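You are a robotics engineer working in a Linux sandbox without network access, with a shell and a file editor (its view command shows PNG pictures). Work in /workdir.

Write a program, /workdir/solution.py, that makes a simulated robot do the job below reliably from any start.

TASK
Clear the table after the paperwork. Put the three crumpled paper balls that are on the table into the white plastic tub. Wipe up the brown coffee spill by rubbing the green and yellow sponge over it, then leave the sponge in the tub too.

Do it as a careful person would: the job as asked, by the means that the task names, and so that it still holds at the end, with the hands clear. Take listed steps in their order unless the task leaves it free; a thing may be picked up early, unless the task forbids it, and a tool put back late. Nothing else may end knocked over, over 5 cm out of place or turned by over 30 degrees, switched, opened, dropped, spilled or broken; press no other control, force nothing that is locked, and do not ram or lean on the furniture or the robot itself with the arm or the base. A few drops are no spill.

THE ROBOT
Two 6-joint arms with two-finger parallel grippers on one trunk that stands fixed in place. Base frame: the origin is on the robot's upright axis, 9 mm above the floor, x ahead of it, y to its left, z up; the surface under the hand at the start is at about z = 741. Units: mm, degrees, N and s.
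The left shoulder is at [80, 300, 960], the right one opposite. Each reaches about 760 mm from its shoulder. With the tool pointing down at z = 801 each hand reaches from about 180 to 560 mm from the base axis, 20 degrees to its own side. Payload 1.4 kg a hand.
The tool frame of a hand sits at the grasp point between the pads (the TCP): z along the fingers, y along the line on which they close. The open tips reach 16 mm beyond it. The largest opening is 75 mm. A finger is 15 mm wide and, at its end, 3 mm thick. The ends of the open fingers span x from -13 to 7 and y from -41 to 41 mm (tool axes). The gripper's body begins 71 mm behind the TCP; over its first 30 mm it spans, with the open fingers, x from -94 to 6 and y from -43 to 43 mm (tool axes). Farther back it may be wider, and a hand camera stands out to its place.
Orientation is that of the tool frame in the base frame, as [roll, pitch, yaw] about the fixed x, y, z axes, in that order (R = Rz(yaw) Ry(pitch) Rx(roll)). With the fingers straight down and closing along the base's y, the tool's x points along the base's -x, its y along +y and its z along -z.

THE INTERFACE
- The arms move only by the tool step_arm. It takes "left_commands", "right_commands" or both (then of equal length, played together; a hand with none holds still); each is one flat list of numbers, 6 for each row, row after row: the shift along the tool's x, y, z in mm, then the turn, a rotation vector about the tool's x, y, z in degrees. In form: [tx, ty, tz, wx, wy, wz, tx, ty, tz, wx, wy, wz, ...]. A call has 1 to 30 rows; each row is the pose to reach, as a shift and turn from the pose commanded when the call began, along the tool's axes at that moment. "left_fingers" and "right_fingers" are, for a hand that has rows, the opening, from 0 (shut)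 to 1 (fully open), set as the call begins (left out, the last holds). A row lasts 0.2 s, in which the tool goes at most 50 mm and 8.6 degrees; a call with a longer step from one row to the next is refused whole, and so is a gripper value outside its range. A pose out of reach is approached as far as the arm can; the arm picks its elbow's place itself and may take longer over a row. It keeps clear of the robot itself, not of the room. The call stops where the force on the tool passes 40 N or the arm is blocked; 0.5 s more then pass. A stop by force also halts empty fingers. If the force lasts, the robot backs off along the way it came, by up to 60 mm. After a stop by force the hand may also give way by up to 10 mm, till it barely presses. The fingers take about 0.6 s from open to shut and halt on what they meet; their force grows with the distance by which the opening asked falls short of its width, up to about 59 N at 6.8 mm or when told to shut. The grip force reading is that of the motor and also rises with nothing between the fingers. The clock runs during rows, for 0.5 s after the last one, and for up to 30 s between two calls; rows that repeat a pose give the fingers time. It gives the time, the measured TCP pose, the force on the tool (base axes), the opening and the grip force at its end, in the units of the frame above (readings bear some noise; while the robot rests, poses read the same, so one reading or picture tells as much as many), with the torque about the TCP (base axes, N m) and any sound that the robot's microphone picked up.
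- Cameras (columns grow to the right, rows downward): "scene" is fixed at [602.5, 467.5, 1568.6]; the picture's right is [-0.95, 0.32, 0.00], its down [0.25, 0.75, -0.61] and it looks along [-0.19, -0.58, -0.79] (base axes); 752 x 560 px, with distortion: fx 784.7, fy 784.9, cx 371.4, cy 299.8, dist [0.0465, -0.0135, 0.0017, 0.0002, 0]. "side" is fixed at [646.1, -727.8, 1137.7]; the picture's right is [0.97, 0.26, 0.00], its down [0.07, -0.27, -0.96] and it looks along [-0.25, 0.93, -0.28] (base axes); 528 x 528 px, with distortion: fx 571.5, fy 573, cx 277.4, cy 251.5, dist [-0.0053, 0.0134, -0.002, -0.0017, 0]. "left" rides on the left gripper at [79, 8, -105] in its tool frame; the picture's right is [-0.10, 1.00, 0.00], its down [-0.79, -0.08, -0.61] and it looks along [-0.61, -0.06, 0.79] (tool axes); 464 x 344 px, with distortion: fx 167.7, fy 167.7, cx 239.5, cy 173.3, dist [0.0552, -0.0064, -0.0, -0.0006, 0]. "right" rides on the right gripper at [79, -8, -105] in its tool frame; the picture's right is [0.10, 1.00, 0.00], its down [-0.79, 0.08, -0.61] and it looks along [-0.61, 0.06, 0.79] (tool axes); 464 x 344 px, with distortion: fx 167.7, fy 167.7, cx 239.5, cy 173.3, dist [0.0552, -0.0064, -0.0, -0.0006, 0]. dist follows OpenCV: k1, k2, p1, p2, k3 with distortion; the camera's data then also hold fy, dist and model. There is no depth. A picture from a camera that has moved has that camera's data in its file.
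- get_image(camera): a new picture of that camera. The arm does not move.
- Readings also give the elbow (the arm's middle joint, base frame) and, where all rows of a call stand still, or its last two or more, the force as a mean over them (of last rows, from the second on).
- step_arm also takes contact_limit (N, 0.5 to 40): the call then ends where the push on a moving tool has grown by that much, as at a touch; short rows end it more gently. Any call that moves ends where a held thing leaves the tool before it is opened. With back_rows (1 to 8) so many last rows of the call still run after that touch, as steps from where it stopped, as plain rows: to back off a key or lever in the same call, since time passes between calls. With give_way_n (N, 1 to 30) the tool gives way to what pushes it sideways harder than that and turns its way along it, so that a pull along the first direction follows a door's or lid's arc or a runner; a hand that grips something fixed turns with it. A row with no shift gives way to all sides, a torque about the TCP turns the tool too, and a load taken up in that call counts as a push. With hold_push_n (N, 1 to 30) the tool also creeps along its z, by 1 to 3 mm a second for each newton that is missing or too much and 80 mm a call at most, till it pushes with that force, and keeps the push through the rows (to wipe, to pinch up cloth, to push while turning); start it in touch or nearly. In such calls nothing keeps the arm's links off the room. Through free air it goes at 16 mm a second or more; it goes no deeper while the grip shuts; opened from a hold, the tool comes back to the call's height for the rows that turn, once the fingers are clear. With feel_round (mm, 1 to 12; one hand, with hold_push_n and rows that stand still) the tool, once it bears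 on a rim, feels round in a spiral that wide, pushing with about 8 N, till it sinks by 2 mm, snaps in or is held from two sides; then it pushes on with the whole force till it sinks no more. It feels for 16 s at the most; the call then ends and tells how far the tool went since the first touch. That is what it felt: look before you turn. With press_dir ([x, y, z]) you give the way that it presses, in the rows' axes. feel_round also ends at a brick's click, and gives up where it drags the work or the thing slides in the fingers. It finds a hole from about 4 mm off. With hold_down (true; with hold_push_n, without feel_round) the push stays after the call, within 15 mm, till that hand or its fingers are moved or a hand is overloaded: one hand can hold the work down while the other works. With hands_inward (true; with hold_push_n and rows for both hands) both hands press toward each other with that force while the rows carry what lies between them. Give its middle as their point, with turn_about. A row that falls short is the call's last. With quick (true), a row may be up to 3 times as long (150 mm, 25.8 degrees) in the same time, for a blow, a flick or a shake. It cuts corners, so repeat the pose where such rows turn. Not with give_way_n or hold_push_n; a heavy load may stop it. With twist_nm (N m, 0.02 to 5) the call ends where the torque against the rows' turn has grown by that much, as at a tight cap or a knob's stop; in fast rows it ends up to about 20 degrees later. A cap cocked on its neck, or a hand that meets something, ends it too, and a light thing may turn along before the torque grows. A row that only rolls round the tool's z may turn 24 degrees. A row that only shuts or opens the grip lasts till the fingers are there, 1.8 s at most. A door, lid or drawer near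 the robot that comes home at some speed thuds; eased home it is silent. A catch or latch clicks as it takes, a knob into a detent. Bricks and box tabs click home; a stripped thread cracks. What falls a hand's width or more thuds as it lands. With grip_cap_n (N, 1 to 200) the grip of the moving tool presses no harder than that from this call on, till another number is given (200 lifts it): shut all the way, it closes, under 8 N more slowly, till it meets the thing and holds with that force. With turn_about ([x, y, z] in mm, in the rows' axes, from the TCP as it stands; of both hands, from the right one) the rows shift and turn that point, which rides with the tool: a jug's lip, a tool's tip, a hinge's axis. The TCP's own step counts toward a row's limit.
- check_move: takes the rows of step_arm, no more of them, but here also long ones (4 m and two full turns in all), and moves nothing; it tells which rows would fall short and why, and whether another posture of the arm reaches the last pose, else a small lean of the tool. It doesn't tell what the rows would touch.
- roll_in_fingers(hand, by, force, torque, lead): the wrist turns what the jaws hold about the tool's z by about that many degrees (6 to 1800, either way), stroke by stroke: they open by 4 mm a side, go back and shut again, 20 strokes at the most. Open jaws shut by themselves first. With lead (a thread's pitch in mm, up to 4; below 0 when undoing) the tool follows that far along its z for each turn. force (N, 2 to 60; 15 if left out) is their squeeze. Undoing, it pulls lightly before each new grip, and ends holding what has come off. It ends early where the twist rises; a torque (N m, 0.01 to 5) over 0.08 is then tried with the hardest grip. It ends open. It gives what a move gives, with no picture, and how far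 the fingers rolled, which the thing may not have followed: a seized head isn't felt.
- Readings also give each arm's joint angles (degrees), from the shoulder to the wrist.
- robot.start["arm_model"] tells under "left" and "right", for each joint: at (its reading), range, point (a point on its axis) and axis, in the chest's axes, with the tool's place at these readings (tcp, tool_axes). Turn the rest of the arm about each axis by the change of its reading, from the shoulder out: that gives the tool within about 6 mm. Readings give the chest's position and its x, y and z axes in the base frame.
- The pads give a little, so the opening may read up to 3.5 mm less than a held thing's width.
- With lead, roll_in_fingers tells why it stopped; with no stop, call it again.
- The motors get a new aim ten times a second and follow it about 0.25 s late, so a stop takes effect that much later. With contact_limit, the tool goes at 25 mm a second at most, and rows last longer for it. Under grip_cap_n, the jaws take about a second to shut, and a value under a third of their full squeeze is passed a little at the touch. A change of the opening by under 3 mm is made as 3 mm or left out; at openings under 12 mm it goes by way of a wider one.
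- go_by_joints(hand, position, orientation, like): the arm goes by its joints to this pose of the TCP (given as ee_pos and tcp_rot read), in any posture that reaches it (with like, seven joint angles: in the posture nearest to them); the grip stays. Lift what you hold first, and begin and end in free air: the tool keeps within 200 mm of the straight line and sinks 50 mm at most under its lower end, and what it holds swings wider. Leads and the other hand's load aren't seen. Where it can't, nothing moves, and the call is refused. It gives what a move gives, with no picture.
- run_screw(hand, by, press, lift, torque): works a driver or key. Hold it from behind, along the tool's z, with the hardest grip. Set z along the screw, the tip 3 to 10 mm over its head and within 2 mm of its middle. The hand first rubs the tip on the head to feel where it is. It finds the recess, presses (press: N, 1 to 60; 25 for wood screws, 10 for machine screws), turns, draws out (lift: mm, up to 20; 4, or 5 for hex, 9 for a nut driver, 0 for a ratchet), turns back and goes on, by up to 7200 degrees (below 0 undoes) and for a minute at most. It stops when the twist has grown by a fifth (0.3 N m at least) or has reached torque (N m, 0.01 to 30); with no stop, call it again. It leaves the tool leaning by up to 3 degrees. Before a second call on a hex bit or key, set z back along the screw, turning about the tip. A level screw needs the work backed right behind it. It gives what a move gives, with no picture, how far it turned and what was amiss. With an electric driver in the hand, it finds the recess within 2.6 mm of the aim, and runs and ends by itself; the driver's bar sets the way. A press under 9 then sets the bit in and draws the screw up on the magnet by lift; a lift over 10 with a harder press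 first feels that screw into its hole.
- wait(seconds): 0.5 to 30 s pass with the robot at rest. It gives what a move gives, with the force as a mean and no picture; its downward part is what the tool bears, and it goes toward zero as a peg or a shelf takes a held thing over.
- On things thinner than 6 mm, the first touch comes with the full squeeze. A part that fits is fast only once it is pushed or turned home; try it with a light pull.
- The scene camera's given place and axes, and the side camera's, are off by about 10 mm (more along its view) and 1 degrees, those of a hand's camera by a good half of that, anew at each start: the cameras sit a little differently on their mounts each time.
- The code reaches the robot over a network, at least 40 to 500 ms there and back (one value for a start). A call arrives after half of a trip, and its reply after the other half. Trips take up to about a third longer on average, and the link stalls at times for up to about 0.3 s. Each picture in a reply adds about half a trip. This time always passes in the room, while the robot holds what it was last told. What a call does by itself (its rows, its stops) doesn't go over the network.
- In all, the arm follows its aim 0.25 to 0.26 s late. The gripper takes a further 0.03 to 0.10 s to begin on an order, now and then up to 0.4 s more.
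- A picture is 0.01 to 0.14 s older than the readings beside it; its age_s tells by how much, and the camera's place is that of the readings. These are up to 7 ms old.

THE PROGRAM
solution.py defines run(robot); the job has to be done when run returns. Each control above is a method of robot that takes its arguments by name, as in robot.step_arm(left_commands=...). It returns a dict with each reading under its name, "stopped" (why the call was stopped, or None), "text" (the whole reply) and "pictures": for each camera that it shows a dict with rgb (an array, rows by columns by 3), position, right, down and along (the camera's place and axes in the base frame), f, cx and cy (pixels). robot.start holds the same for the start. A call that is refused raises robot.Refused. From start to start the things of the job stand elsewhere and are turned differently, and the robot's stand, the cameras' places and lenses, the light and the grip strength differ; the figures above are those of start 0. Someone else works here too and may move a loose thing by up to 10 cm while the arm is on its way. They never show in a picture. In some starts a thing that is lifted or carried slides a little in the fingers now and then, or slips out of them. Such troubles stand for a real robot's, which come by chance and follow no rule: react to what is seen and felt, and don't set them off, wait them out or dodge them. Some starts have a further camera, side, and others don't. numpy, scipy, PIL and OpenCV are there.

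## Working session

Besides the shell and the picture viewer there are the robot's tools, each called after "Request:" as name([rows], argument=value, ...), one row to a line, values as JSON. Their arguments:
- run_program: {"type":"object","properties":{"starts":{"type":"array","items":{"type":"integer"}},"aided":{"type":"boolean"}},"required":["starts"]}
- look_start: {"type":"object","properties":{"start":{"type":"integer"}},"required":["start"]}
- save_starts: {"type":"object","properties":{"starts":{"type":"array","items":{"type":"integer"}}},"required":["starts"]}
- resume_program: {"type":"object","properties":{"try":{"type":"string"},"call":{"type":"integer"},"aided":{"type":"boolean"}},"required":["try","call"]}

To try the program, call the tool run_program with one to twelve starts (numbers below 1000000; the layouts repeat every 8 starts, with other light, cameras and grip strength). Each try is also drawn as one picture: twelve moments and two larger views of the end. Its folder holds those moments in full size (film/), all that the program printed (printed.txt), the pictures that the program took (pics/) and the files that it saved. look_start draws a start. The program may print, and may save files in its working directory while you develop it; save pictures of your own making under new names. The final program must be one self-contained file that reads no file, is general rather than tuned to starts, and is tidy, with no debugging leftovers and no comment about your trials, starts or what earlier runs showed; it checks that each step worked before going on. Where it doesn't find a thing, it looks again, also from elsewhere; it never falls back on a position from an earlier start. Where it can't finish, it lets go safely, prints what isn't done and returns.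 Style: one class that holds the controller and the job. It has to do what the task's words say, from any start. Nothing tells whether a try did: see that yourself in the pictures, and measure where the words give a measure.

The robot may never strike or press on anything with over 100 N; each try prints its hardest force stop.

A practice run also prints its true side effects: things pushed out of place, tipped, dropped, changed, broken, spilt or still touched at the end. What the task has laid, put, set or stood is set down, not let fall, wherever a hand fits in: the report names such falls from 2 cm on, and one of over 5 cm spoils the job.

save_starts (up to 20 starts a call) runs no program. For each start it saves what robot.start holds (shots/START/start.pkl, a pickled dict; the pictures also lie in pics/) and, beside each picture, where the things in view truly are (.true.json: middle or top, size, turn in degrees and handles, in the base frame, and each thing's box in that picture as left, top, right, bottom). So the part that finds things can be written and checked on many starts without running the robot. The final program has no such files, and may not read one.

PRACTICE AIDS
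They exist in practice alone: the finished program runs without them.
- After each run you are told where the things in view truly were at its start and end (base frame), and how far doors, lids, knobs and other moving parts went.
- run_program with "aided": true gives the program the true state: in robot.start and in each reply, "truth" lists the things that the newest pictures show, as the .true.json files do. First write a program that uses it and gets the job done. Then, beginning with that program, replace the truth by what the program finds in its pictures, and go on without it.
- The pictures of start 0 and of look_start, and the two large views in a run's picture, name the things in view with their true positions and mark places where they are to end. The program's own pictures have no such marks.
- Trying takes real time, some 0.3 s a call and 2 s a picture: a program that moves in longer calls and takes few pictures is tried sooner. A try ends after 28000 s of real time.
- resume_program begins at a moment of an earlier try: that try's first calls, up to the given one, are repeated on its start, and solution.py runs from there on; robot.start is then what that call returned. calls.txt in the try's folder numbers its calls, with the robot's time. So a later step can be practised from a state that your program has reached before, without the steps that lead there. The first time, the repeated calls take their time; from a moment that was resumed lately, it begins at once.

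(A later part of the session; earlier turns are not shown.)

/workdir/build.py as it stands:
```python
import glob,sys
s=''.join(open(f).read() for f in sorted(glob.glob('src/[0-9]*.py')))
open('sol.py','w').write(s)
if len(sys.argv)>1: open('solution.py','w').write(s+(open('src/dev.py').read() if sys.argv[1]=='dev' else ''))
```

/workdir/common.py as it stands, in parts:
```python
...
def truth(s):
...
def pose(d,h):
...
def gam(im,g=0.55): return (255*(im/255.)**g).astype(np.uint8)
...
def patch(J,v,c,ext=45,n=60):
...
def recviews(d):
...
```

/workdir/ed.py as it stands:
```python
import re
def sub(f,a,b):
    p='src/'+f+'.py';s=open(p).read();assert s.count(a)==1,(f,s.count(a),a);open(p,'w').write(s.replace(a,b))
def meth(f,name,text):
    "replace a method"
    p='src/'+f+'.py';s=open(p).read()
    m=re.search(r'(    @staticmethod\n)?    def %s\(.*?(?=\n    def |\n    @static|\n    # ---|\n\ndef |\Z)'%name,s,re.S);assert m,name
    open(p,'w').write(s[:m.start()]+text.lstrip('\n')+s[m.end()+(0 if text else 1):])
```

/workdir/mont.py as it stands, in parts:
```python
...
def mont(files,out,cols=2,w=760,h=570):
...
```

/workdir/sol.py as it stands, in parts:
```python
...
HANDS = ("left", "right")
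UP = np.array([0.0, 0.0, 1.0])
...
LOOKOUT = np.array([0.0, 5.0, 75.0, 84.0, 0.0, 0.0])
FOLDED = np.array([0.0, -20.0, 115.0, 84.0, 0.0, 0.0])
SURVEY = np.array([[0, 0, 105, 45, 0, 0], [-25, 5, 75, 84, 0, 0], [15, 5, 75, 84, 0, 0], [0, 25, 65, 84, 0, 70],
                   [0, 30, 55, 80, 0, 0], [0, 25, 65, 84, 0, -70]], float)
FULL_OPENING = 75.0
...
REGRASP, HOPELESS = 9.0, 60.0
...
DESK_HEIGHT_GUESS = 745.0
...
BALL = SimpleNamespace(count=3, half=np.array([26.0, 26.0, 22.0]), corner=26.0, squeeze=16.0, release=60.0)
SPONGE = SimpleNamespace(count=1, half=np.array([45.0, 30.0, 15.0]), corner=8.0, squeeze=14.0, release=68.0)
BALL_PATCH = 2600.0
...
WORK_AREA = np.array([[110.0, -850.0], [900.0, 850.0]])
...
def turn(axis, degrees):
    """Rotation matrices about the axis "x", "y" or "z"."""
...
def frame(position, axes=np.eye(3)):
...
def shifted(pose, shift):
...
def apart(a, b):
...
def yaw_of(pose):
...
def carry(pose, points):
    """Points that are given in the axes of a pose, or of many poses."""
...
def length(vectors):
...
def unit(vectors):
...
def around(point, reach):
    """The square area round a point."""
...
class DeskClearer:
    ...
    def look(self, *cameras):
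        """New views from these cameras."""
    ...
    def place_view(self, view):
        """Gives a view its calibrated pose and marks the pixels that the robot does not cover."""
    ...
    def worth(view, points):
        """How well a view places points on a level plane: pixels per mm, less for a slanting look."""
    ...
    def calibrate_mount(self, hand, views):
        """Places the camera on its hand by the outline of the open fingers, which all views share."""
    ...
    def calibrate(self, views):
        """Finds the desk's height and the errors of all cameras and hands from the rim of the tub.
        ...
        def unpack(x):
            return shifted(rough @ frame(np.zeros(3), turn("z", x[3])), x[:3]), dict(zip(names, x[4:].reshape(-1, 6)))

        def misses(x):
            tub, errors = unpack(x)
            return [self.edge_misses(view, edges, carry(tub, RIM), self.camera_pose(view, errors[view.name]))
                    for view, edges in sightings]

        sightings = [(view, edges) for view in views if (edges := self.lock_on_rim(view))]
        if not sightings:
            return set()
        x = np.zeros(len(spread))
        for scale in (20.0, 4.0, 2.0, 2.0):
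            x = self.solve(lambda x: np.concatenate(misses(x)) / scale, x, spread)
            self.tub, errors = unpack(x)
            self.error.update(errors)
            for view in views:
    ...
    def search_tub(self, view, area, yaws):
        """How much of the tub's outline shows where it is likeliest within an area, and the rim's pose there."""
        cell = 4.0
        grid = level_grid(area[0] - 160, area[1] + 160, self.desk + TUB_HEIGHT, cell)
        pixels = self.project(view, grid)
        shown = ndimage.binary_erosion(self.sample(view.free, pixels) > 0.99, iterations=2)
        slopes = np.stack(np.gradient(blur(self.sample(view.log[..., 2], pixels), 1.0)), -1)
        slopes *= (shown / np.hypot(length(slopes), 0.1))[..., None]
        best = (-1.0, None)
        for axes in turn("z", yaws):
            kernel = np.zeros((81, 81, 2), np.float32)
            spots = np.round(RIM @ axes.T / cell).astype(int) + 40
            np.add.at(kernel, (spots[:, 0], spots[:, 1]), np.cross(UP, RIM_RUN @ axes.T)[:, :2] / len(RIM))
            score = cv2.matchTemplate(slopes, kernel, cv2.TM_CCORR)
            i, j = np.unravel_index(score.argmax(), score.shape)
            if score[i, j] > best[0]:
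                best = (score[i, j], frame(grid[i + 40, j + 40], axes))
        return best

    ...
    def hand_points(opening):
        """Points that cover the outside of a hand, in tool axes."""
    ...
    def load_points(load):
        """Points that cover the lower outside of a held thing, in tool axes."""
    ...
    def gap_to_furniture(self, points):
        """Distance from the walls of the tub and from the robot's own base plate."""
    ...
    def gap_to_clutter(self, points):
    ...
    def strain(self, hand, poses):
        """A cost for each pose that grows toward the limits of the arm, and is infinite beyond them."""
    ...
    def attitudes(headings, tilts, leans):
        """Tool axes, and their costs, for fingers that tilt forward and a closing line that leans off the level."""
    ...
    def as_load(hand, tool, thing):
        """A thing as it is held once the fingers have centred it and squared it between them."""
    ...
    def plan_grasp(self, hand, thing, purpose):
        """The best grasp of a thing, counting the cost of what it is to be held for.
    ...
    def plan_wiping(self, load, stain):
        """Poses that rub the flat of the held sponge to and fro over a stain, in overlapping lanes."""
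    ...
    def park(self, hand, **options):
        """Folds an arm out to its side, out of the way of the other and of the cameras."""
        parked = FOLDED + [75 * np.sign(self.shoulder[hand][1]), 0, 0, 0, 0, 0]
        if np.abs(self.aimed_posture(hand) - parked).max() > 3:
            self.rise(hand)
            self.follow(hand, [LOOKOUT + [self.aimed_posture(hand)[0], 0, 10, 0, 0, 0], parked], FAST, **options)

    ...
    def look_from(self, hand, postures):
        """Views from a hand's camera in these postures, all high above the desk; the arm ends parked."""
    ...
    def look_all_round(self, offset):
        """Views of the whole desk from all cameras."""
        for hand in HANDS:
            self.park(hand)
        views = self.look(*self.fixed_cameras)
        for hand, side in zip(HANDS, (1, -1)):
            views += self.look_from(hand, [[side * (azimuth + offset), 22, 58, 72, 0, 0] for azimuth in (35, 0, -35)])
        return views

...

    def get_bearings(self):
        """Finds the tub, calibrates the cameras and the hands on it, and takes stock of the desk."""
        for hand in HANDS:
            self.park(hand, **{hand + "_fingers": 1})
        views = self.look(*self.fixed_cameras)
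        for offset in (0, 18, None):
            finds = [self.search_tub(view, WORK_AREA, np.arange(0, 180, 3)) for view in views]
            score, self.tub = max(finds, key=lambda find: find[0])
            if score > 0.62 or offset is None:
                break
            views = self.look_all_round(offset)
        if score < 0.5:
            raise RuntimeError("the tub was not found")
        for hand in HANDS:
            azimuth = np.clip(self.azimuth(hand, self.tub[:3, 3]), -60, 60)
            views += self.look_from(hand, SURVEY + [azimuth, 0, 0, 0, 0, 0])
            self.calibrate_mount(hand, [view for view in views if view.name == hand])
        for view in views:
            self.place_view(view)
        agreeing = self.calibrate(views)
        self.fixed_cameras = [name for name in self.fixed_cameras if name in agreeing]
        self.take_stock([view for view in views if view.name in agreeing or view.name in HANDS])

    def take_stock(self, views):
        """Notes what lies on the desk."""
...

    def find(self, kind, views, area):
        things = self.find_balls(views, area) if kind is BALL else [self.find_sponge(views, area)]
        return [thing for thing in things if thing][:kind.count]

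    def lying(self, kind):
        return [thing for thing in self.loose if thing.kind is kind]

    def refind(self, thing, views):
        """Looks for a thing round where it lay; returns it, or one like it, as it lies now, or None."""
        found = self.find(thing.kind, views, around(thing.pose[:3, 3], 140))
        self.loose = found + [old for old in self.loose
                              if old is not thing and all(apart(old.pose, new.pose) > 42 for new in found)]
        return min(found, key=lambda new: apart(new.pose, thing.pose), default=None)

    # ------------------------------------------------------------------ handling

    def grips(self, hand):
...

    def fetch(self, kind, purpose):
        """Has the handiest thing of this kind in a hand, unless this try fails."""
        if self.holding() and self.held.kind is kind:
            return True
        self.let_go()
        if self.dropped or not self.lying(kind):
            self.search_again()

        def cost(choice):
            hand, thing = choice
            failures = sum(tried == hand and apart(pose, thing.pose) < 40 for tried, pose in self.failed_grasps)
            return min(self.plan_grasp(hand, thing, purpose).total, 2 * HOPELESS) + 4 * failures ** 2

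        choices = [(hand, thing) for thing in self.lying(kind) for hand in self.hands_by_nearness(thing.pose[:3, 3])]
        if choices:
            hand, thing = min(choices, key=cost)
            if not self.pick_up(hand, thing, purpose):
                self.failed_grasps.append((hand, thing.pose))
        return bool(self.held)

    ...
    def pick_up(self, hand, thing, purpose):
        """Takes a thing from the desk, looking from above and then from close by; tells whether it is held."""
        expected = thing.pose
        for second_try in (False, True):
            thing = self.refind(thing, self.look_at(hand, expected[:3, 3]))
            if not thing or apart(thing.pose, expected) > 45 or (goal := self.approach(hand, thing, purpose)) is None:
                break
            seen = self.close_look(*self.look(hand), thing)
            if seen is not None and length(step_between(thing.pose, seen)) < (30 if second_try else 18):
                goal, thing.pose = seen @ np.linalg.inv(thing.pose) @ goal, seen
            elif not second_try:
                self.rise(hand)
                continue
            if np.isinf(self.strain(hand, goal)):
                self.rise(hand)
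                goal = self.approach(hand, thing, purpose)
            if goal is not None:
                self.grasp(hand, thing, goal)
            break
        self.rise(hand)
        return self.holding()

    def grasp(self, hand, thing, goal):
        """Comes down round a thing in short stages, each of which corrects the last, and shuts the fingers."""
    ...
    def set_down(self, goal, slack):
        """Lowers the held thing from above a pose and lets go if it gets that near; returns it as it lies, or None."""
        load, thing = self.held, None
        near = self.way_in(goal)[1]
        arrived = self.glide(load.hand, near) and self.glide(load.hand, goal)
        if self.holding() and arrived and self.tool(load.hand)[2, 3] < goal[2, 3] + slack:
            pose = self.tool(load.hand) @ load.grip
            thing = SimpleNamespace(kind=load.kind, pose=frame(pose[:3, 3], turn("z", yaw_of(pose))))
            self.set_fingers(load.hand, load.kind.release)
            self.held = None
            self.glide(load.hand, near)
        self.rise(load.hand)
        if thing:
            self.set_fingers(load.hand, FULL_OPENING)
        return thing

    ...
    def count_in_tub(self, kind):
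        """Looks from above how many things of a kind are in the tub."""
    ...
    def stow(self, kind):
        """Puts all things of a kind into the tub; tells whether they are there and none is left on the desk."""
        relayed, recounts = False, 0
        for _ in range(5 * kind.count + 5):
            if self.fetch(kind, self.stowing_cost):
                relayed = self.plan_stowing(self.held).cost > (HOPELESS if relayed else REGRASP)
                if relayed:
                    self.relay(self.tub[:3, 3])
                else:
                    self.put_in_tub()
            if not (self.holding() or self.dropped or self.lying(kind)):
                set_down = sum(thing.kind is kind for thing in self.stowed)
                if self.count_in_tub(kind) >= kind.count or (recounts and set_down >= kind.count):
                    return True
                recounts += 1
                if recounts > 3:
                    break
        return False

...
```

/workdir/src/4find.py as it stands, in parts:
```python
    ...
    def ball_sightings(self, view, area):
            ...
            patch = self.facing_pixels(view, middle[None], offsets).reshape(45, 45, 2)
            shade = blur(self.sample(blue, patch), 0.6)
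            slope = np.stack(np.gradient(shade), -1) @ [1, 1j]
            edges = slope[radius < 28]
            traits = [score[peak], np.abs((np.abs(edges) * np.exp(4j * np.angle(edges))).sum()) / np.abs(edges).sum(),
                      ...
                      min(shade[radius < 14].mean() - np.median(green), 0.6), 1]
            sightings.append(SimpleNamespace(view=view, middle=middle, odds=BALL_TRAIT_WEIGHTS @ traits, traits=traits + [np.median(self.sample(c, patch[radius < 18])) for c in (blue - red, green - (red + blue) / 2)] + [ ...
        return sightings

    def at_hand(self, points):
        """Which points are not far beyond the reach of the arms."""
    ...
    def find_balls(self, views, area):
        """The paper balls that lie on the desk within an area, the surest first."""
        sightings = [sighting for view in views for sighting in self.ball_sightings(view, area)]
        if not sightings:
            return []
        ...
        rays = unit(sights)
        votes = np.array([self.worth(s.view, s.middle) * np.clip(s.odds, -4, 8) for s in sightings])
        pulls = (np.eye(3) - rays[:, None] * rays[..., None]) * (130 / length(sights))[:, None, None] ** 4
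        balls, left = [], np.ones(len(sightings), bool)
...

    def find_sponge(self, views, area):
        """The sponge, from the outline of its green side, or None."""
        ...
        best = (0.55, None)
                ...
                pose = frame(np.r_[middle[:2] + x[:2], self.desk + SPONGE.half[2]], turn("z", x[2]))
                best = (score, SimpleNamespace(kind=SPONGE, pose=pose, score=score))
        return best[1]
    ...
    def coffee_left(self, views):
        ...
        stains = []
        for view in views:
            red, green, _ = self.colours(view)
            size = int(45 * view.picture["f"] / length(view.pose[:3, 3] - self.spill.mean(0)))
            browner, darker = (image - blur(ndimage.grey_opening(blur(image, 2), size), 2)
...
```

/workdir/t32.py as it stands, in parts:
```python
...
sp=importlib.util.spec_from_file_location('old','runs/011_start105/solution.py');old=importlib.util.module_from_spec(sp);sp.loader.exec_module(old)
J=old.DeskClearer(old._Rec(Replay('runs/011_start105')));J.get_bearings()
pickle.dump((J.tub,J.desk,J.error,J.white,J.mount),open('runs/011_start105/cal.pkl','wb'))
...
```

```bash
cd /workdir && cat > t33.py <<'E'
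from common import *
from sol import *
np.set_printoptions(precision=1,suppress=True,linewidth=200)
J,V,V0=recviews('runs/011_start105');J.spill,J.clutter=pickle.load(open('v/s105.pkl','rb'))
print(J.spill.min(0),J.spill.max(0),J.shoulder)
for tilt in (-20,-10,0,10,20,30):
  for x in (-10,0,10):
    ax=J.attitudes([0],[tilt],[0])[0][0];S=SimpleNamespace(kind=SPONGE,pose=frame(np.zeros(3)))
    L=J.as_load('right',frame([x,0,10],ax),S);p=J.plan_wiping(L,J.spill)
    if np.isfinite(p.cost):
        pts=carry(p.poses,np.r_[J.hand_points(60),J.load_points(L)+8*L.grip[:3,2]])
        print(tilt,x,'c%.1f'%p.cost,'yaw',round(yaw_of(p.poses[0])),'strain %.1f'%J.strain('right',shifted(p.poses,-15*UP)).max(),'furn %.0f'%J.gap_to_furniture(pts).min(),'clut %.0f'%J.gap_to_clutter(pts).min(),len(p.poses))
    else: print(tilt,x,'inf')
E
python t33.py
```

```text
[ 230.  -415.   755.8] [ 326.  -340.   755.8] {'left': array([ 59.9, 300. , 959.9]), 'right': array([  59.9, -300. ,  959.9])}
-20 -10 c0.2 yaw 0 strain 0.0 furn 20 clut 28 12
-20 0 c0.0 yaw 0 strain 0.0 furn 23 clut 28 12
-20 10 c0.0 yaw 0 strain 0.0 furn 23 clut 28 12
-10 -10 c16.4 yaw 0 strain 0.0 furn -1 clut 33 12
-10 0 c2.9 yaw 0 strain 0.0 furn 7 clut 32 12
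-10 10 c1.4 yaw 0 strain 0.0 furn 12 clut 32 12
0 -10 c59.0 yaw -10 strain 0.0 furn -12 clut 32 12
0 0 c44.2 yaw -10 strain 0.0 furn -9 clut 29 12
0 10 c22.9 yaw 0 strain 0.0 furn -4 clut 34 12
10 -10 c135.7 yaw -110 strain 2.2 furn -24 clut 16 9
10 0 c105.3 yaw 50 strain 1.7 furn -20 clut 16 9
10 10 c109.6 yaw 50 strain 1.5 furn -20 clut 16 9
20 -10 c129.1 yaw -100 strain 2.4 furn -23 clut 17 9
20 0 c141.7 yaw -100 strain 2.4 furn -24 clut 16 9
20 10 c113.4 yaw 50 strain 2.2 furn -21 clut 16 9
30 -10 c156.7 yaw -90 strain 3.1 furn -26 clut 14 9
30 0 c128.0 yaw -100 strain 2.6 furn -23 clut 14 9
30 10 c141.7 yaw -100 strain 2.6 furn -24 clut 14 9
```

```bash
cd /workdir && python - <<'E'
from ed import *
sub('1head','squeeze=14.0, release=68.0','squeeze=14.0, release=FULL_OPENING')
sub('1head','FOLDED = np','OVERVIEW = np.array([0.0, -15.0, 90.0, 84.0, 0.0, 0.0])\nFOLDED = np')
sub('6move','FOLDED + [75 *','FOLDED + [105 *')
s=open('src/4find.py').read()
i=s.index(', traits=traits');j=s.index('\n',i)
s=s[:i]+'))'+s[j:];open('src/4find.py','w').write(s)
sub('4find','pose=pose, score=score','pose=pose')
sub('4find','''"""The paper balls that lie on the desk within an area, the surest first."""''','''"""The paper balls that lie on the desk within an area, the surest first; known ones need less proof."""''')
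sub('4find','''        votes = np.array([self.worth(s.view, s.middle) * np.clip(s.odds, -4, 8) for s in sightings])
''','''        odds = np.array([s.odds for s in sightings])
        for known in self.lying(BALL):
            odds += min(known.votes, 5) * (length(np.cross(middles - known.pose[:3, 3], rays)) < 25)
        votes = np.clip(odds, -4, 8) * [self.worth(s.view, s.middle) for s in sightings]
''')
sub('7job','''self.look_from(hand, [[side * (azimuth + offset), 22, 58, 72, 0, 0] for azimuth in (35, 0, -35)])''',
'''self.look_from(hand, [OVERVIEW + [side * (offset + way), 0, 0, 0, 0, 0] for way in (35, 0, -40)])''')
meth('7job','get_bearings','''
    def get_bearings(self):
        """Finds the tub, calibrates the cameras and the hands on it, and takes stock of the desk."""
        for hand in HANDS:
            self.park(hand, **{hand + "_fingers": 1})
        for offset, least_score in ((None, 0.62), (0, 0.5), (18, 0.45), (-18, 0.4)):
            self.desk, self.error = DESK_HEIGHT_GUESS, {name: np.zeros(6) for name in self.error}
            views = self.look(*self.fixed_cameras) if offset is None else self.look_all_round(offset)
            finds = [self.search_tub(view, WORK_AREA, np.arange(0, 180, 3)) for view in views]
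            score, self.tub = max(finds, key=lambda find: find[0])
            if score < least_score:
                continue
            for hand in HANDS:
                azimuth = np.clip(self.azimuth(hand, self.tub[:3, 3]), -60, 60)
                views += self.look_from(hand, SURVEY + [azimuth, 0, 0, 0, 0, 0])
                self.calibrate_mount(hand, [view for view in views if view.name == hand])
            agreeing = self.calibrate(views)
            if len(agreeing) > 1:
                self.fixed_cameras = [name for name in self.fixed_cameras if name in agreeing]
                self.take_stock([view for view in views if view.name in agreeing or view.name in HANDS])
                return
        raise RuntimeError("the tub was not found")
''')
sub('3see','''        sightings = [(view, edges) for view in views if (edges''','''        for view in views:
            self.place_view(view)
        sightings = [(view, edges) for view in views if (edges''')
sub('3see','''        slopes *= (shown /''','''        shown &= unit(view.pose[:3, 3] - grid)[..., 2] > 0.25
        slopes *= (shown /''')
sub('3see','''score = cv2.matchTemplate(slopes, kernel, cv2.TM_CCORR)''','''score = cv2.matchTemplate(slopes, kernel, cv2.TM_CCORR) * reachable''')
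sub('3see','''        best = (-1.0, None)
''','''        reachable = self.at_hand(grid[40:-40, 40:-40])
        best = (-1.0, None)
''')
meth('7job','find','''
    def find(self, kind, views, area):
        """The surest things of a kind within an area, as many as there can still be."""
        things = self.find_balls(views, area) if kind is BALL else [self.find_sponge(views, area)]
        return [thing for thing in things if thing][:max(kind.count - self.number_stowed(kind), 1)]

    def number_stowed(self, kind):
        return sum(thing.kind is kind for thing in self.stowed)
''')
meth('7job','refind','''
    def refind(self, thing, views):
        """Looks for a thing round where it lay; returns it as it lies now, or None."""
        others = [other for other in self.loose if other is not thing]
        found = [new for new in self.find(thing.kind, views, around(thing.pose[:3, 3], 140))
                 if all(apart(new.pose, other.pose) > 35 for other in others)]
        self.loose = others + found[:1]
        return found[0] if found else None
''')
sub('7job','''            failures = sum(tried == hand and apart(pose, thing.pose) < 40 for tried, pose in self.failed_grasps)
            return min(self.plan_grasp(hand, thing, purpose).total, 2 * HOPELESS) + 4 * failures ** 2
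''','''            return min(self.plan_grasp(hand, thing, purpose).total, 2 * HOPELESS) + 4 * self.failures(hand, thing) ** 2
''')
sub('7job','''    def fetch(self''','''    def failures(self, hand, thing):
        """How often a hand has failed to take a thing from where it lies."""
        return sum(tried == hand and apart(pose, thing.pose) < 40 for tried, pose in self.failed_grasps)

    def fetch(self''')
sub('7job','self.grasp(hand, thing, goal)\n','self.grasp(hand, thing, shifted(goal, -min(4 * self.failures(hand, thing), 8) * UP))\n')
sub('7job','turn("z", yaw_of(pose))))\n','turn("z", yaw_of(pose))), votes=5)\n')
sub('7job','''                set_down = sum(thing.kind is kind for thing in self.stowed)
                if self.count_in_tub(kind) >= kind.count or (recounts and set_down >= kind.count):''','''                if self.count_in_tub(kind) >= kind.count or (recounts and self.number_stowed(kind) >= kind.count):''')
E
python build.py dev; cat t22.py
```

```text
from common import *
from sol import *
import sys
from multiprocessing import Pool
def f(s):
    J=world(s);o=[]
    for b in J.lying(BALL):
        keep=J.loose;J.loose=[b]+J.lying(SPONGE)
        P=[J.plan_grasp(h,b,lambda l:0) for h in HANDS];p=min(P,key=lambda p:p.cost);J.loose=keep
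        if p.cost>5: o.append('%s r%.0f c%.0f t%.0f'%(p.hand[0],length((b.pose[:3,3]-J.shoulder[p.hand])[:2]),p.cost,np.degrees(np.arccos(-p.pose[2,2])) if p.pose is not None else 0))
    return s,o,b.size
R=Pool(2).map(f,allstarts())
for l in range(8): print(l,'; '.join('%d:%s'%(s,','.join(o)) for s,o,_ in R if s%8==l and o))
print({tuple(z) for *_,z in R})
```

```bash
cd /workdir && grep -h ' calibrate ' runs/*/log.txt | grep -o "{'[a-z', ]*}" | awk '{print ($0~/left/)($0~/right/)($0~/scene/)}' | sort | uniq -c; python - <<'E'
from common import *
from sol import *
from mont import mont
np.set_printoptions(precision=2,suppress=True,linewidth=200)
print({t['name']:t.get('size') for t in truth(0)})
I=[]
for d in sorted(glob.glob('runs/01*'))[::2]:
    J,V,V0=recviews(d);o=[]
    for name in('sponge','sticky'):
        cs=[]
        for v in V0:
            for t in v.truth:
                if name in t['name']:
                    im=patch(J,v,np.array(t['centre']),60,60)
                    l=np.log(im[...,::-1]+6.);y=(l[...,1]-l[...,2]>.3)&(np.abs(l[...,0]-l[...,1]-.05)<.15)&(l[...,1]>np.median(l[...,1]))
                    if y.sum()>100: cs.append([np.median((l[...,0]-l[...,1])[y]),np.percentile((l[...,1]-l[...,2])[y],80)])
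                    if v.name=='scene': I.append(gam(im,.7))
        o.append(np.median(cs,0) if cs else None)
    print(d,o)
mont(I,'v/a.png',10,120,120)
E
```

```text
      1 110
     18 111
{'paper ball': [55.0, 50.0, 46.0], 'white tub': [270.0, 170.0, 100.0], 'sponge': None, 'loose job slip': None, 'rubber stamp': [62.0, 32.0, 78.0], 'stapler arm': None, 'staple magazine': None, 'staple carrier': None, 'eraser': [62.0, 22.0, 12.0], 'slip pad': [105.0, 74.0, 8.0], 'stapler': [33.0, 120.0, 16.0], 'third printed page': None, 'second printed page': None, 'first printed page': None}
runs/010_start10 [array([0.16, 0.6 ]), None]
runs/010_start59 [array([0.13, 0.62]), None]
runs/011_start105 [array([0.15, 0.63]), None]
runs/011_start110 [array([0.12, 0.57]), None]
runs/011_start124 [array([0.16, 0.68]), None]
```

View /workdir/v/a.png

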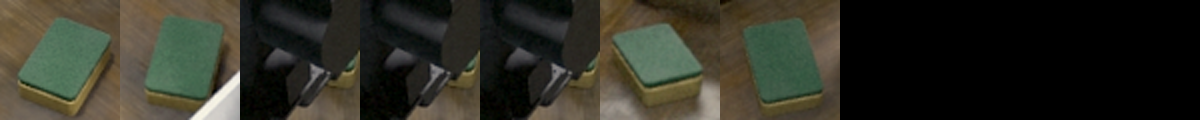

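Request:
run_program(starts=[200,201,202,203,204,205,206,207], aided=true)

```text
start 200: the program ran to its end; ended at 411 s after 167 calls; force stops 0; side effects: none; picture: runs/012_start200/film.png
truly, at the start (base frame, mm): paper ball middle [503.0, -107.0, 773.0], turned -171.0 degrees; white tub middle [353.0, 157.0, 803.0], turned -176.0 degrees; paper ball middle [459.0, -2.0, 774.0], turned -83.0 degrees; paper ball middle [609.0, 118.0, 773.0], turned -58.0 degrees; sponge middle [318.0, -3.0, 769.0]; eraser middle [556.0, 236.0, 759.0], turned -156.0 degrees; stapler arm middle [597.0, -250.0, 793.0], turned to -0.0 degrees (shut 0.0, open 5.0); staple carrier middle [597.0, -251.0, 781.0], turned to -0.0 degrees (shut 0.0, open 10.0); staple magazine middle [596.0, -234.0, 777.0], slid to 0.0 (shut 0.0, open 60.0); stapler middle [597.0, -251.0, 761.0], turned -177.0 degrees; loose job slip middle [446.0, 524.0, 754.0], its own corners [[407.0, 575.0, 753.0], [410.0, 470.0, 753.0], [484.0, 473.0, 753.0], [481.0, 578.0, 753.0]], 100% lying open; third printed page middle [307.0, -572.0, 753.0], its own corners [[404.0, -388.0, 753.0], [188.0, -401.0, 753.0], [210.0, -756.0, 757.0], [425.0, -743.0, 755.0]], 100% lying open; second printed page middle [309.0, -574.0, 754.0], its own corners [[408.0, -391.0, 754.0], [193.0, -401.0, 754.0], [211.0, -757.0, 757.0], [426.0, -746.0, 755.0]], 100% lying open; first printed page middle [309.0, -575.0, 754.0], its own corners [[407.0, -391.0, 754.0], [191.0, -403.0, 754.0], [211.0, -758.0, 758.0], [426.0, -747.0, 756.0]], 100% lying open; cardboard tray middle [590.0, -527.0, 778.0], turned -176.0 degrees; slip pad middle [549.0, 561.0, 757.0], turned -81.0 degrees
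truly, at the end (base frame, mm): paper ball middle [345.0, 124.0, 776.0], turned -79.0 degrees; white tub middle [355.0, 147.0, 803.0], turned -177.0 degrees; paper ball middle [267.0, 151.0, 776.0], turned -91.0 degrees; paper ball middle [331.0, 183.0, 776.0], turned -71.0 degrees; sponge middle [414.0, 160.0, 772.0]; third printed page middle [307.0, -572.0, 753.0], its own corners [[404.0, -388.0, 753.0], [188.0, -401.0, 753.0], [210.0, -756.0, 757.0], [425.0, -743.0, 755.0]], 100% lying open; first printed page middle [309.0, -575.0, 754.0], its own corners [[407.0, -391.0, 754.0], [191.0, -403.0, 754.0], [211.0, -758.0, 758.0], [426.0, -747.0, 756.0]], 100% lying open; second printed page middle [309.0, -574.0, 754.0], its own corners [[408.0, -391.0, 754.0], [193.0, -401.0, 754.0], [211.0, -757.0, 757.0], [426.0, -746.0, 755.0]], 100% lying open
truly, parts that move: stapler arm turns from 0 (shut) to 5 (open) degrees: -0 at the start, -0 to -0 on the way, -0 at the end; staple carrier turns from 0 (shut) to 10 (open) degrees: -0 at the start, -0 to -0 on the way, -0 at the end; staple magazine slides from 0 (shut) to 60 (open) mm: 0 at the start, 0 to 0 on the way, 0 at the end; punch lever turns from 0 (shut) to 17 (open) degrees: -0 at the start, -0 to -0 on the way, -0 at the end; punch pins slides from 0 (shut) to 9 (open) mm: -0 at the start, -0 to -0 on the way, -0 at the end
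The desk is cleared.
calls 167 cpu 28

start 201: the program ran to its end; ended at 540 s after 244 calls; force stops 0; side effects: none; picture: runs/012_start201/film.png
truly, at the start (base frame, mm): paper ball middle [654.0, -5.0, 771.0], turned -13.0 degrees; white tub middle [402.0, 252.0, 801.0], turned -173.0 degrees; paper ball middle [578.0, 18.0, 772.0], turned -176.0 degrees; paper ball middle [743.0, 232.0, 771.0], turned 147.0 degrees; sponge middle [458.0, 92.0, 767.0]; third printed page middle [391.0, -479.0, 751.0], its own corners [[479.0, -290.0, 751.0], [264.0, -313.0, 751.0], [302.0, -667.0, 754.0], [517.0, -644.0, 752.0]], 100% lying open; second printed page middle [393.0, -480.0, 751.0], its own corners [[483.0, -292.0, 751.0], [268.0, -313.0, 751.0], [303.0, -667.0, 755.0], [518.0, -647.0, 753.0]], 100% lying open; first printed page middle [392.0, -481.0, 752.0], its own corners [[482.0, -293.0, 752.0], [267.0, -315.0, 752.0], [303.0, -669.0, 755.0], [518.0, -647.0, 753.0]], 100% lying open; eraser middle [601.0, 340.0, 757.0], turned -153.0 degrees; cardboard tray middle [671.0, -420.0, 776.0], turned -173.0 degrees; stapler arm middle [665.0, -143.0, 791.0], turned to -0.0 degrees (shut 0.0, open 5.0); staple carrier middle [665.0, -144.0, 779.0], turned to -0.0 degrees (shut 0.0, open 10.0); stapler middle [665.0, -144.0, 759.0], turned -174.0 degrees; staple magazine middle [664.0, -127.0, 775.0], slid to 0.0 (shut 0.0, open 60.0); loose job slip middle [477.0, 623.0, 751.0], its own corners [[436.0, 672.0, 751.0], [445.0, 568.0, 751.0], [518.0, 574.0, 751.0], [510.0, 678.0, 751.0]], 100% lying open; marker pen middle [757.0, 384.0, 760.0], turned -158.0 degrees
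truly, at the end (base frame, mm): paper ball middle [373.0, 287.0, 774.0], turned -46.0 degrees; white tub middle [402.0, 252.0, 801.0], turned -173.0 degrees; paper ball middle [316.0, 248.0, 774.0], turned -128.0 degrees; paper ball middle [378.0, 213.0, 774.0], turned -125.0 degrees; sponge middle [469.0, 262.0, 770.0]
truly, parts that move: stapler arm turns from 0 (shut) to 5 (open) degrees: -0 at the start, -0 to -0 on the way, -0 at the end; staple carrier turns from 0 (shut) to 10 (open) degrees: -0 at the start, -0 to -0 on the way, -0 at the end; staple magazine slides from 0 (shut) to 60 (open) mm: 0 at the start, 0 to 0 on the way, 0 at the end; punch lever turns from 0 (shut) to 17 (open) degrees: -0 at the start, -0 to -0 on the way, -0 at the end; punch pins slides from 0 (shut) to 9 (open) mm: -0 at the start, -0 to -0 on the way, -0 at the end
The desk is cleared.
calls 244 cpu 53

start 202: the program ran to its end; ended at 487 s after 203 calls; force stops 0; side effects: none; picture: runs/012_start202/film.png
truly, at the start (base frame, mm): paper ball middle [530.0, -46.0, 771.0], turned 120.0 degrees; white tub middle [354.0, 214.0, 801.0], turned -174.0 degrees; paper ball middle [569.0, 178.0, 772.0], turned -92.0 degrees; paper ball middle [574.0, 101.0, 771.0], turned -98.0 degrees; sponge middle [289.0, -77.0, 767.0]; eraser middle [554.0, 299.0, 757.0], turned -154.0 degrees; stapler arm middle [611.0, -185.0, 791.0], turned to -0.0 degrees (shut 0.0, open 5.0); third printed page middle [331.0, -516.0, 751.0], its own corners [[422.0, -329.0, 751.0], [207.0, -349.0, 751.0], [240.0, -703.0, 754.0], [455.0, -684.0, 752.0]], 100% lying open; second printed page middle [333.0, -518.0, 751.0], its own corners [[427.0, -332.0, 751.0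], [211.0, -349.0, 751.0], [240.0, -704.0, 755.0], [456.0, -686.0, 753.0]], 100% lying open; staple carrier middle [611.0, -186.0, 779.0], turned to -0.0 degrees (shut 0.0, open 10.0); first printed page middle [333.0, -519.0, 752.0], its own corners [[425.0, -332.0, 752.0], [210.0, -351.0, 752.0], [240.0, -706.0, 755.0], [456.0, -687.0, 753.0]], 100% lying open; stapler middle [611.0, -186.0, 759.0], turned -175.0 degrees; staple magazine middle [609.0, -169.0, 775.0], slid to 0.0 (shut 0.0, open 60.0); cardboard tray middle [612.0, -462.0, 776.0], turned -174.0 degrees; loose job slip middle [435.0, 584.0, 751.0], its own corners [[394.0, 634.0, 751.0], [401.0, 529.0, 751.0], [475.0, 534.0, 751.0], [468.0, 639.0, 751.0]], 100% lying open; marker pen middle [710.0, 340.0, 760.0], turned -159.0 degrees
truly, at the end (base frame, mm): paper ball middle [332.0, 241.0, 774.0], turned 72.0 degrees; white tub middle [356.0, 209.0, 801.0], turned -173.0 degrees; paper ball middle [336.0, 175.0, 775.0], turned -39.0 degrees; paper ball middle [269.0, 200.0, 774.0], turned -108.0 degrees; sponge middle [398.0, 218.0, 770.0]; third printed page middle [331.0, -516.0, 751.0], its own corners [[422.0, -329.0, 751.0], [207.0, -349.0, 751.0], [240.0, -703.0, 754.0], [455.0, -684.0, 752.0]], 100% lying open; first printed page middle [333.0, -519.0, 752.0], its own corners [[425.0, -332.0, 752.0], [210.0, -351.0, 752.0], [240.0, -706.0, 755.0], [456.0, -687.0, 753.0]], 100% lying open; second printed page middle [333.0, -518.0, 751.0], its own corners [[427.0, -332.0, 751.0], [211.0, -349.0, 751.0], [240.0, -704.0, 755.0], [456.0, -686.0, 753.0]], 100% lying open
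truly, parts that move: stapler arm turns from 0 (shut) to 5 (open) degrees: -0 at the start, -0 to -0 on the way, -0 at the end; staple carrier turns from 0 (shut) to 10 (open) degrees: -0 at the start, -0 to -0 on the way, -0 at the end; staple magazine slides from 0 (shut) to 60 (open) mm: 0 at the start, 0 to 0 on the way, 0 at the end; punch lever turns from 0 (shut) to 17 (open) degrees: -0 at the start, -0 to -0 on the way, -0 at the end; punch pins slides from 0 (shut) to 9 (open) mm: -0 at the start, -0 to -0 on the way, -0 at the end
The desk is cleared.
calls 203 cpu 41

start 203: the program ran to its end; ended at 433 s after 169 calls; force stops 0; side effects: none; picture: runs/012_start203/film.png
truly, at the start (base frame, mm): paper ball middle [722.0, -96.0, 775.0], turned -117.0 degrees; white tub middle [395.0, 139.0, 805.0], turned -178.0 degrees; paper ball middle [503.0, -33.0, 776.0], turned -16.0 degrees; paper ball middle [738.0, 28.0, 775.0], turned 67.0 degrees; sponge middle [312.0, -31.0, 771.0]; stapler arm middle [626.0, -276.0, 795.0], turned to -0.0 degrees (shut 0.0, open 5.0); staple carrier middle [626.0, -277.0, 783.0], turned to -0.0 degrees (shut 0.0, open 10.0); staple magazine middle [626.0, -260.0, 779.0], slid to 0.0 (shut 0.0, open 60.0); eraser middle [601.0, 211.0, 761.0], turned -158.0 degrees; loose job slip middle [500.0, 503.0, 756.0], its own corners [[463.0, 555.0, 755.0], [463.0, 450.0, 755.0], [537.0, 450.0, 755.0], [537.0, 555.0, 755.0]], 100% lying open; stapler middle [626.0, -277.0, 763.0], turned -178.0 degrees; third printed page middle [326.0, -588.0, 755.0], its own corners [[429.0, -408.0, 755.0], [213.0, -413.0, 755.0], [223.0, -769.0, 759.0], [439.0, -763.0, 757.0]], 100% lying open; second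 printed page middle [328.0, -590.0, 756.0], its own corners [[433.0, -410.0, 755.0], [217.0, -414.0, 755.0], [223.0, -770.0, 759.0], [439.0, -766.0, 757.0]], 100% lying open; first printed page middle [327.0, -591.0, 756.0], its own corners [[431.0, -411.0, 756.0], [215.0, -416.0, 756.0], [223.0, -771.0, 760.0], [439.0, -767.0, 758.0]], 100% lying open; slip pad middle [604.0, 537.0, 759.0], turned -83.0 degrees; cardboard tray middle [610.0, -553.0, 780.0], turned -178.0 degrees
truly, at the end (base frame, mm): paper ball middle [368.0, 96.0, 778.0], turned -36.0 degrees; white tub middle [396.0, 135.0, 805.0], turned 178.0 degrees; paper ball middle [307.0, 136.0, 778.0], turned -18.0 degrees; paper ball middle [377.0, 174.0, 778.0], turned -41.0 degrees; sponge middle [448.0, 100.0, 805.0]; third printed page middle [326.0, -588.0, 755.0], its own corners [[429.0, -408.0, 755.0], [213.0, -413.0, 755.0], [223.0, -769.0, 759.0], [439.0, -763.0, 757.0]], 100% lying open; first printed page middle [327.0, -591.0, 756.0], its own corners [[431.0, -411.0, 756.0], [215.0, -416.0, 756.0], [223.0, -771.0, 760.0], [439.0, -767.0, 758.0]], 100% lying open; second printed page middle [328.0, -590.0, 756.0], its own corners [[433.0, -410.0, 755.0], [217.0, -414.0, 755.0], [223.0, -770.0, 759.0], [439.0, -766.0, 757.0]], 100% lying open
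truly, parts that move: stapler arm turns from 0 (shut) to 5 (open) degrees: -0 at the start, -0 to -0 on the way, -0 at the end; staple carrier turns from 0 (shut) to 10 (open) degrees: -0 at the start, -0 to -0 on the way, -0 at the end; staple magazine slides from 0 (shut) to 60 (open) mm: 0 at the start, 0 to 0 on the way, 0 at the end; punch lever turns from 0 (shut) to 17 (open) degrees: -0 at the start, -0 to -0 on the way, -0 at the end; punch pins slides from 0 (shut) to 9 (open) mm: -0 at the start, -0 to -0 on the way, -0 at the end
The desk is cleared.
calls 169 cpu 29

start 204: the program ran to its end; ended at 347 s after 155 calls; force stops 0; side effects: none; picture: runs/012_start204/film.png
truly, at the start (base frame, mm): paper ball middle [316.0, -602.0, 770.0], turned 66.0 degrees; white tub middle [440.0, -201.0, 800.0], turned 141.0 degrees; paper ball middle [388.0, -433.0, 771.0], turned -2.0 degrees; paper ball middle [680.0, -457.0, 770.0], turned 121.0 degrees; sponge middle [228.0, -294.0, 766.0]; stapler arm middle [341.0, -665.0, 790.0], turned to -0.0 degrees (shut 0.0, open 5.0); staple carrier middle [340.0, -666.0, 778.0], turned to -0.0 degrees (shut 0.0, open 10.0); staple magazine middle [351.0, -653.0, 774.0], slid to 0.0 (shut 0.0, open 60.0); stapler middle [340.0, -666.0, 758.0], turned 140.0 degrees; cardboard tray middle [146.0, -863.0, 775.0], turned 141.0 degrees; second printed page middle [-90.0, -705.0, 750.0], its own corners [[107.0, -639.0, 750.0], [-58.0, -499.0, 750.0], [-288.0, -771.0, 754.0], [-123.0, -911.0, 752.0]], 100% lying open; third printed page middle [-91.0, -702.0, 750.0], its own corners [[105.0, -634.0, 750.0], [-61.0, -496.0, 750.0], [-288.0, -771.0, 753.0], [-122.0, -908.0, 751.0]],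 100% lying open; first printed page middle [-92.0, -705.0, 751.0], its own corners [[105.0, -638.0, 751.0], [-61.0, -500.0, 751.0], [-289.0, -773.0, 754.0], [-123.0, -911.0, 752.0]], 100% lying open
truly, at the end (base frame, mm): paper ball middle [419.0, -213.0, 773.0], turned -169.0 degrees; white tub middle [453.0, -201.0, 800.0], turned 144.0 degrees; paper ball middle [382.0, -155.0, 773.0], turned -24.0 degrees; paper ball middle [469.0, -248.0, 776.0], turned 128.0 degrees; sponge middle [508.0, -224.0, 787.0]; third printed page middle [-91.0, -702.0, 750.0], its own corners [[105.0, -634.0, 750.0], [-61.0, -496.0, 750.0], [-288.0, -771.0, 753.0], [-122.0, -908.0, 751.0]], 100% lying open; second printed page middle [-90.0, -705.0, 750.0], its own corners [[107.0, -639.0, 750.0], [-58.0, -499.0, 750.0], [-288.0, -771.0, 754.0], [-123.0, -911.0, 752.0]], 100% lying open; first printed page middle [-92.0, -705.0, 751.0], its own corners [[105.0, -638.0, 751.0], [-61.0, -500.0, 751.0], [-289.0, -773.0, 754.0], [-123.0, -911.0, 752.0]], 100% lying open; stapler arm middle [341.0, -665.0, 790.0], turned to -0.0 degrees (shut 0.0, open 5.0)
truly, parts that move: stapler arm turns from 0 (shut) to 5 (open) degrees: -0 at the start, -0 to -0 on the way, -0 at the end; staple carrier turns from 0 (shut) to 10 (open) degrees: -0 at the start, -0 to -0 on the way, -0 at the end; staple magazine slides from 0 (shut) to 60 (open) mm: 0 at the start, 0 to 0 on the way, 0 at the end; punch lever turns from 0 (shut) to 17 (open) degrees: -0 at the start, -0 to -0 on the way, -0 at the end; punch pins slides from 0 (shut) to 9 (open) mm: -0 at the start, -0 to -0 on the way, -0 at the end
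The desk is cleared.
calls 155 cpu 23

start 205: the program ran to its end; ended at 436 s after 174 calls; force stops 0; side effects: none; picture: runs/012_start205/film.png
truly, at the start (base frame, mm): paper ball middle [532.0, -83.0, 777.0], turned -138.0 degrees; white tub middle [378.0, 158.0, 806.0], turned -177.0 degrees; paper ball middle [485.0, 26.0, 777.0], turned -110.0 degrees; paper ball middle [620.0, 168.0, 776.0], turned -175.0 degrees; sponge middle [289.0, -42.0, 773.0]; eraser middle [582.0, 234.0, 762.0], turned -157.0 degrees; stapler arm middle [616.0, -253.0, 796.0], turned to -0.0 degrees (shut 0.0, open 5.0); staple carrier middle [616.0, -253.0, 784.0], turned to -0.0 degrees (shut 0.0, open 10.0); staple magazine middle [615.0, -237.0, 780.0], slid to 0.0 (shut 0.0, open 60.0); stapler middle [616.0, -254.0, 764.0], turned -177.0 degrees; loose job slip middle [476.0, 524.0, 757.0], its own corners [[438.0, 576.0, 757.0], [440.0, 471.0, 757.0], [514.0, 472.0, 757.0], [512.0, 577.0, 757.0]], 100% lying open; third printed page middle [321.0, -570.0, 757.0], its own corners [[421.0, -388.0, 757.0], [205.0, -397.0, 757.0], [221.0, -753.0, 760.0], [437.0, -743.0, 758.0]], 100% lying open; second printed page middle [323.0, -572.0, 757.0], its own corners [[425.0, -390.0, 757.0], [209.0, -397.0, 757.0], [222.0, -753.0, 760.0], [437.0, -746.0, 759.0]], 100% lying open; first printed page middle [322.0, -573.0, 757.0], its own corners [[423.0, -391.0, 757.0], [207.0, -399.0, 757.0], [222.0, -755.0, 761.0], [437.0, -746.0, 759.0]], 100% lying open; cardboard tray middle [605.0, -529.0, 781.0], turned -177.0 degrees; slip pad middle [580.0, 559.0, 760.0], turned -82.0 degrees
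truly, at the end (base frame, mm): paper ball middle [358.0, 130.0, 780.0], turned -71.0 degrees; white tub middle [379.0, 150.0, 806.0], turned -178.0 degrees; paper ball middle [294.0, 147.0, 780.0], turned -33.0 degrees; paper ball middle [354.0, 187.0, 779.0], turned 170.0 degrees; sponge middle [437.0, 160.0, 776.0]; third printed page middle [321.0, -570.0, 757.0], its own corners [[421.0, -388.0, 757.0], [205.0, -397.0, 757.0], [221.0, -753.0, 760.0], [437.0, -743.0, 758.0]], 100% lying open; first printed page middle [322.0, -573.0, 757.0], its own corners [[423.0, -391.0, 757.0], [207.0, -399.0, 757.0], [222.0, -755.0, 761.0], [437.0, -746.0, 759.0]], 100% lying open; second printed page middle [323.0, -572.0, 757.0], its own corners [[425.0, -390.0, 757.0], [209.0, -397.0, 757.0], [222.0, -753.0, 760.0], [437.0, -746.0, 759.0]], 100% lying open
truly, parts that move: stapler arm turns from 0 (shut) to 5 (open) degrees: -0 at the start, -0 to -0 on the way, -0 at the end; staple carrier turns from 0 (shut) to 10 (open) degrees: -0 at the start, -0 to -0 on the way, -0 at the end; staple magazine slides from 0 (shut) to 60 (open) mm: 0 at the start, 0 to 0 on the way, 0 at the end; punch lever turns from 0 (shut) to 17 (open) degrees: -0 at the start, -0 to -0 on the way, -0 at the end; punch pins slides from 0 (shut) to 9 (open) mm: -0 at the start, -0 to -0 on the way, -0 at the end
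The desk is cleared.
calls 174 cpu 30

start 206: the program ran to its end; ended at 481 s after 192 calls; force stops 0; side effects: none; picture: runs/012_start206/film.png
truly, at the start (base frame, mm): paper ball middle [662.0, -24.0, 762.0], turned 160.0 degrees; white tub middle [433.0, 224.0, 791.0], turned -177.0 degrees; paper ball middle [713.0, 71.0, 762.0], turned -124.0 degrees; paper ball middle [538.0, 78.0, 761.0], turned 145.0 degrees; sponge middle [403.0, 40.0, 758.0]; third printed page middle [379.0, -505.0, 742.0], its own corners [[478.0, -322.0, 742.0], [262.0, -332.0, 742.0], [280.0, -688.0, 745.0], [495.0, -677.0, 743.0]], 100% lying open; second printed page middle [381.0, -506.0, 742.0], its own corners [[482.0, -324.0, 742.0], [267.0, -332.0, 742.0], [280.0, -688.0, 745.0], [496.0, -680.0, 744.0]], 100% lying open; first printed page middle [380.0, -507.0, 742.0], its own corners [[481.0, -325.0, 742.0], [265.0, -334.0, 742.0], [280.0, -690.0, 746.0], [496.0, -680.0, 744.0]], 100% lying open; eraser middle [637.0, 301.0, 747.0], turned -157.0 degrees; stapler arm middle [673.0, -186.0, 781.0], turned to -0.0 degrees (shut 0.0, open 5.0); staple carrier middle [673.0, -187.0, 769.0], turned to -0.0 degrees (shut 0.0, open 10.0); stapler middle [673.0, -187.0, 749.0], turned -177.0 degrees; staple magazine middle [672.0, -170.0, 765.0], slid to 0.0 (shut 0.0, open 60.0); cardboard tray middle [662.0, -463.0, 766.0], turned -177.0 degrees; loose job slip middle [530.0, 590.0, 742.0], its own corners [[492.0, 642.0, 742.0], [494.0, 537.0, 742.0], [568.0, 538.0, 742.0], [566.0, 643.0, 742.0]], 100% lying open; marker pen middle [795.0, 335.0, 750.0], turned -162.0 degrees
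truly, at the end (base frame, mm): paper ball middle [408.0, 260.0, 765.0], turned 117.0 degrees; white tub middle [434.0, 224.0, 791.0], turned -177.0 degrees; paper ball middle [404.0, 186.0, 764.0], turned -23.0 degrees; paper ball middle [350.0, 221.0, 764.0], turned -68.0 degrees; sponge middle [502.0, 229.0, 761.0]
truly, parts that move: stapler arm turns from 0 (shut) to 5 (open) degrees: -0 at the start, -0 to -0 on the way, -0 at the end; staple carrier turns from 0 (shut) to 10 (open) degrees: -0 at the start, -0 to -0 on the way, -0 at the end; staple magazine slides from 0 (shut) to 60 (open) mm: 0 at the start, 0 to 0 on the way, 0 at the end; punch lever turns from 0 (shut) to 17 (open) degrees: -0 at the start, -0 to -0 on the way, -0 at the end
The desk is cleared.
calls 192 cpu 40

start 207: the program ran to its end; ended at 356 s after 166 calls; force stops 0; side effects: none; picture: runs/012_start207/film.png
truly, at the start (base frame, mm): paper ball middle [671.0, -72.0, 765.0], turned 173.0 degrees; white tub middle [393.0, 151.0, 795.0], turned -174.0 degrees; paper ball middle [668.0, 15.0, 766.0], turned -98.0 degrees; paper ball middle [736.0, 98.0, 765.0], turned -162.0 degrees; sponge middle [486.0, -20.0, 761.0]; eraser middle [592.0, 239.0, 751.0], turned -154.0 degrees; loose job slip middle [471.0, 522.0, 746.0], its own corners [[430.0, 572.0, 745.0], [438.0, 467.0, 745.0], [512.0, 473.0, 745.0], [504.0, 577.0, 745.0]], 100% lying open; stapler arm middle [654.0, -245.0, 785.0], turned to -0.0 degrees (shut 0.0, open 5.0); staple carrier middle [654.0, -246.0, 773.0], turned to -0.0 degrees (shut 0.0, open 10.0); staple magazine middle [652.0, -230.0, 769.0], slid to 0.0 (shut 0.0, open 60.0); stapler middle [654.0, -247.0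, 753.0], turned -174.0 degrees; third printed page middle [376.0, -579.0, 745.0], its own corners [[466.0, -391.0, 745.0], [251.0, -413.0, 745.0], [287.0, -767.0, 749.0], [502.0, -745.0, 747.0]], 100% lying open; second printed page middle [379.0, -580.0, 746.0], its own corners [[471.0, -393.0, 746.0], [255.0, -413.0, 746.0], [287.0, -767.0, 749.0], [502.0, -748.0, 747.0]], 100% lying open; first printed page middle [378.0, -581.0, 746.0], its own corners [[469.0, -394.0, 746.0], [254.0, -414.0, 746.0], [288.0, -769.0, 750.0], [503.0, -748.0, 748.0]], 100% lying open; slip pad middle [573.0, 563.0, 749.0], turned -79.0 degrees; cardboard tray middle [657.0, -522.0, 770.0], turned -174.0 degrees
truly, at the end (base frame, mm): paper ball middle [322.0, 125.0, 768.0], turned 171.0 degrees; white tub middle [404.0, 135.0, 795.0], turned -175.0 degrees; paper ball middle [379.0, 97.0, 772.0], turned -40.0 degrees; paper ball middle [378.0, 169.0, 768.0], turned 113.0 degrees; sponge middle [447.0, 139.0, 764.0]
truly, parts that move: stapler arm turns from 0 (shut) to 5 (open) degrees: -0 at the start, -0 to -0 on the way, -0 at the end; staple carrier turns from 0 (shut) to 10 (open) degrees: -0 at the start, -0 to -0 on the way, -0 at the end; staple magazine slides from 0 (shut) to 60 (open) mm: 0 at the start, 0 to 0 on the way, 0 at the end; punch lever turns from 0 (shut) to 17 (open) degrees: -0 at the start, -0 to -0 on the way, -0 at the end; punch pins slides from 0 (shut) to 9 (open) mm: -0 at the start, -0 to -0 on the way, -0 at the end
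The desk is cleared.
calls 166 cpu 25
```

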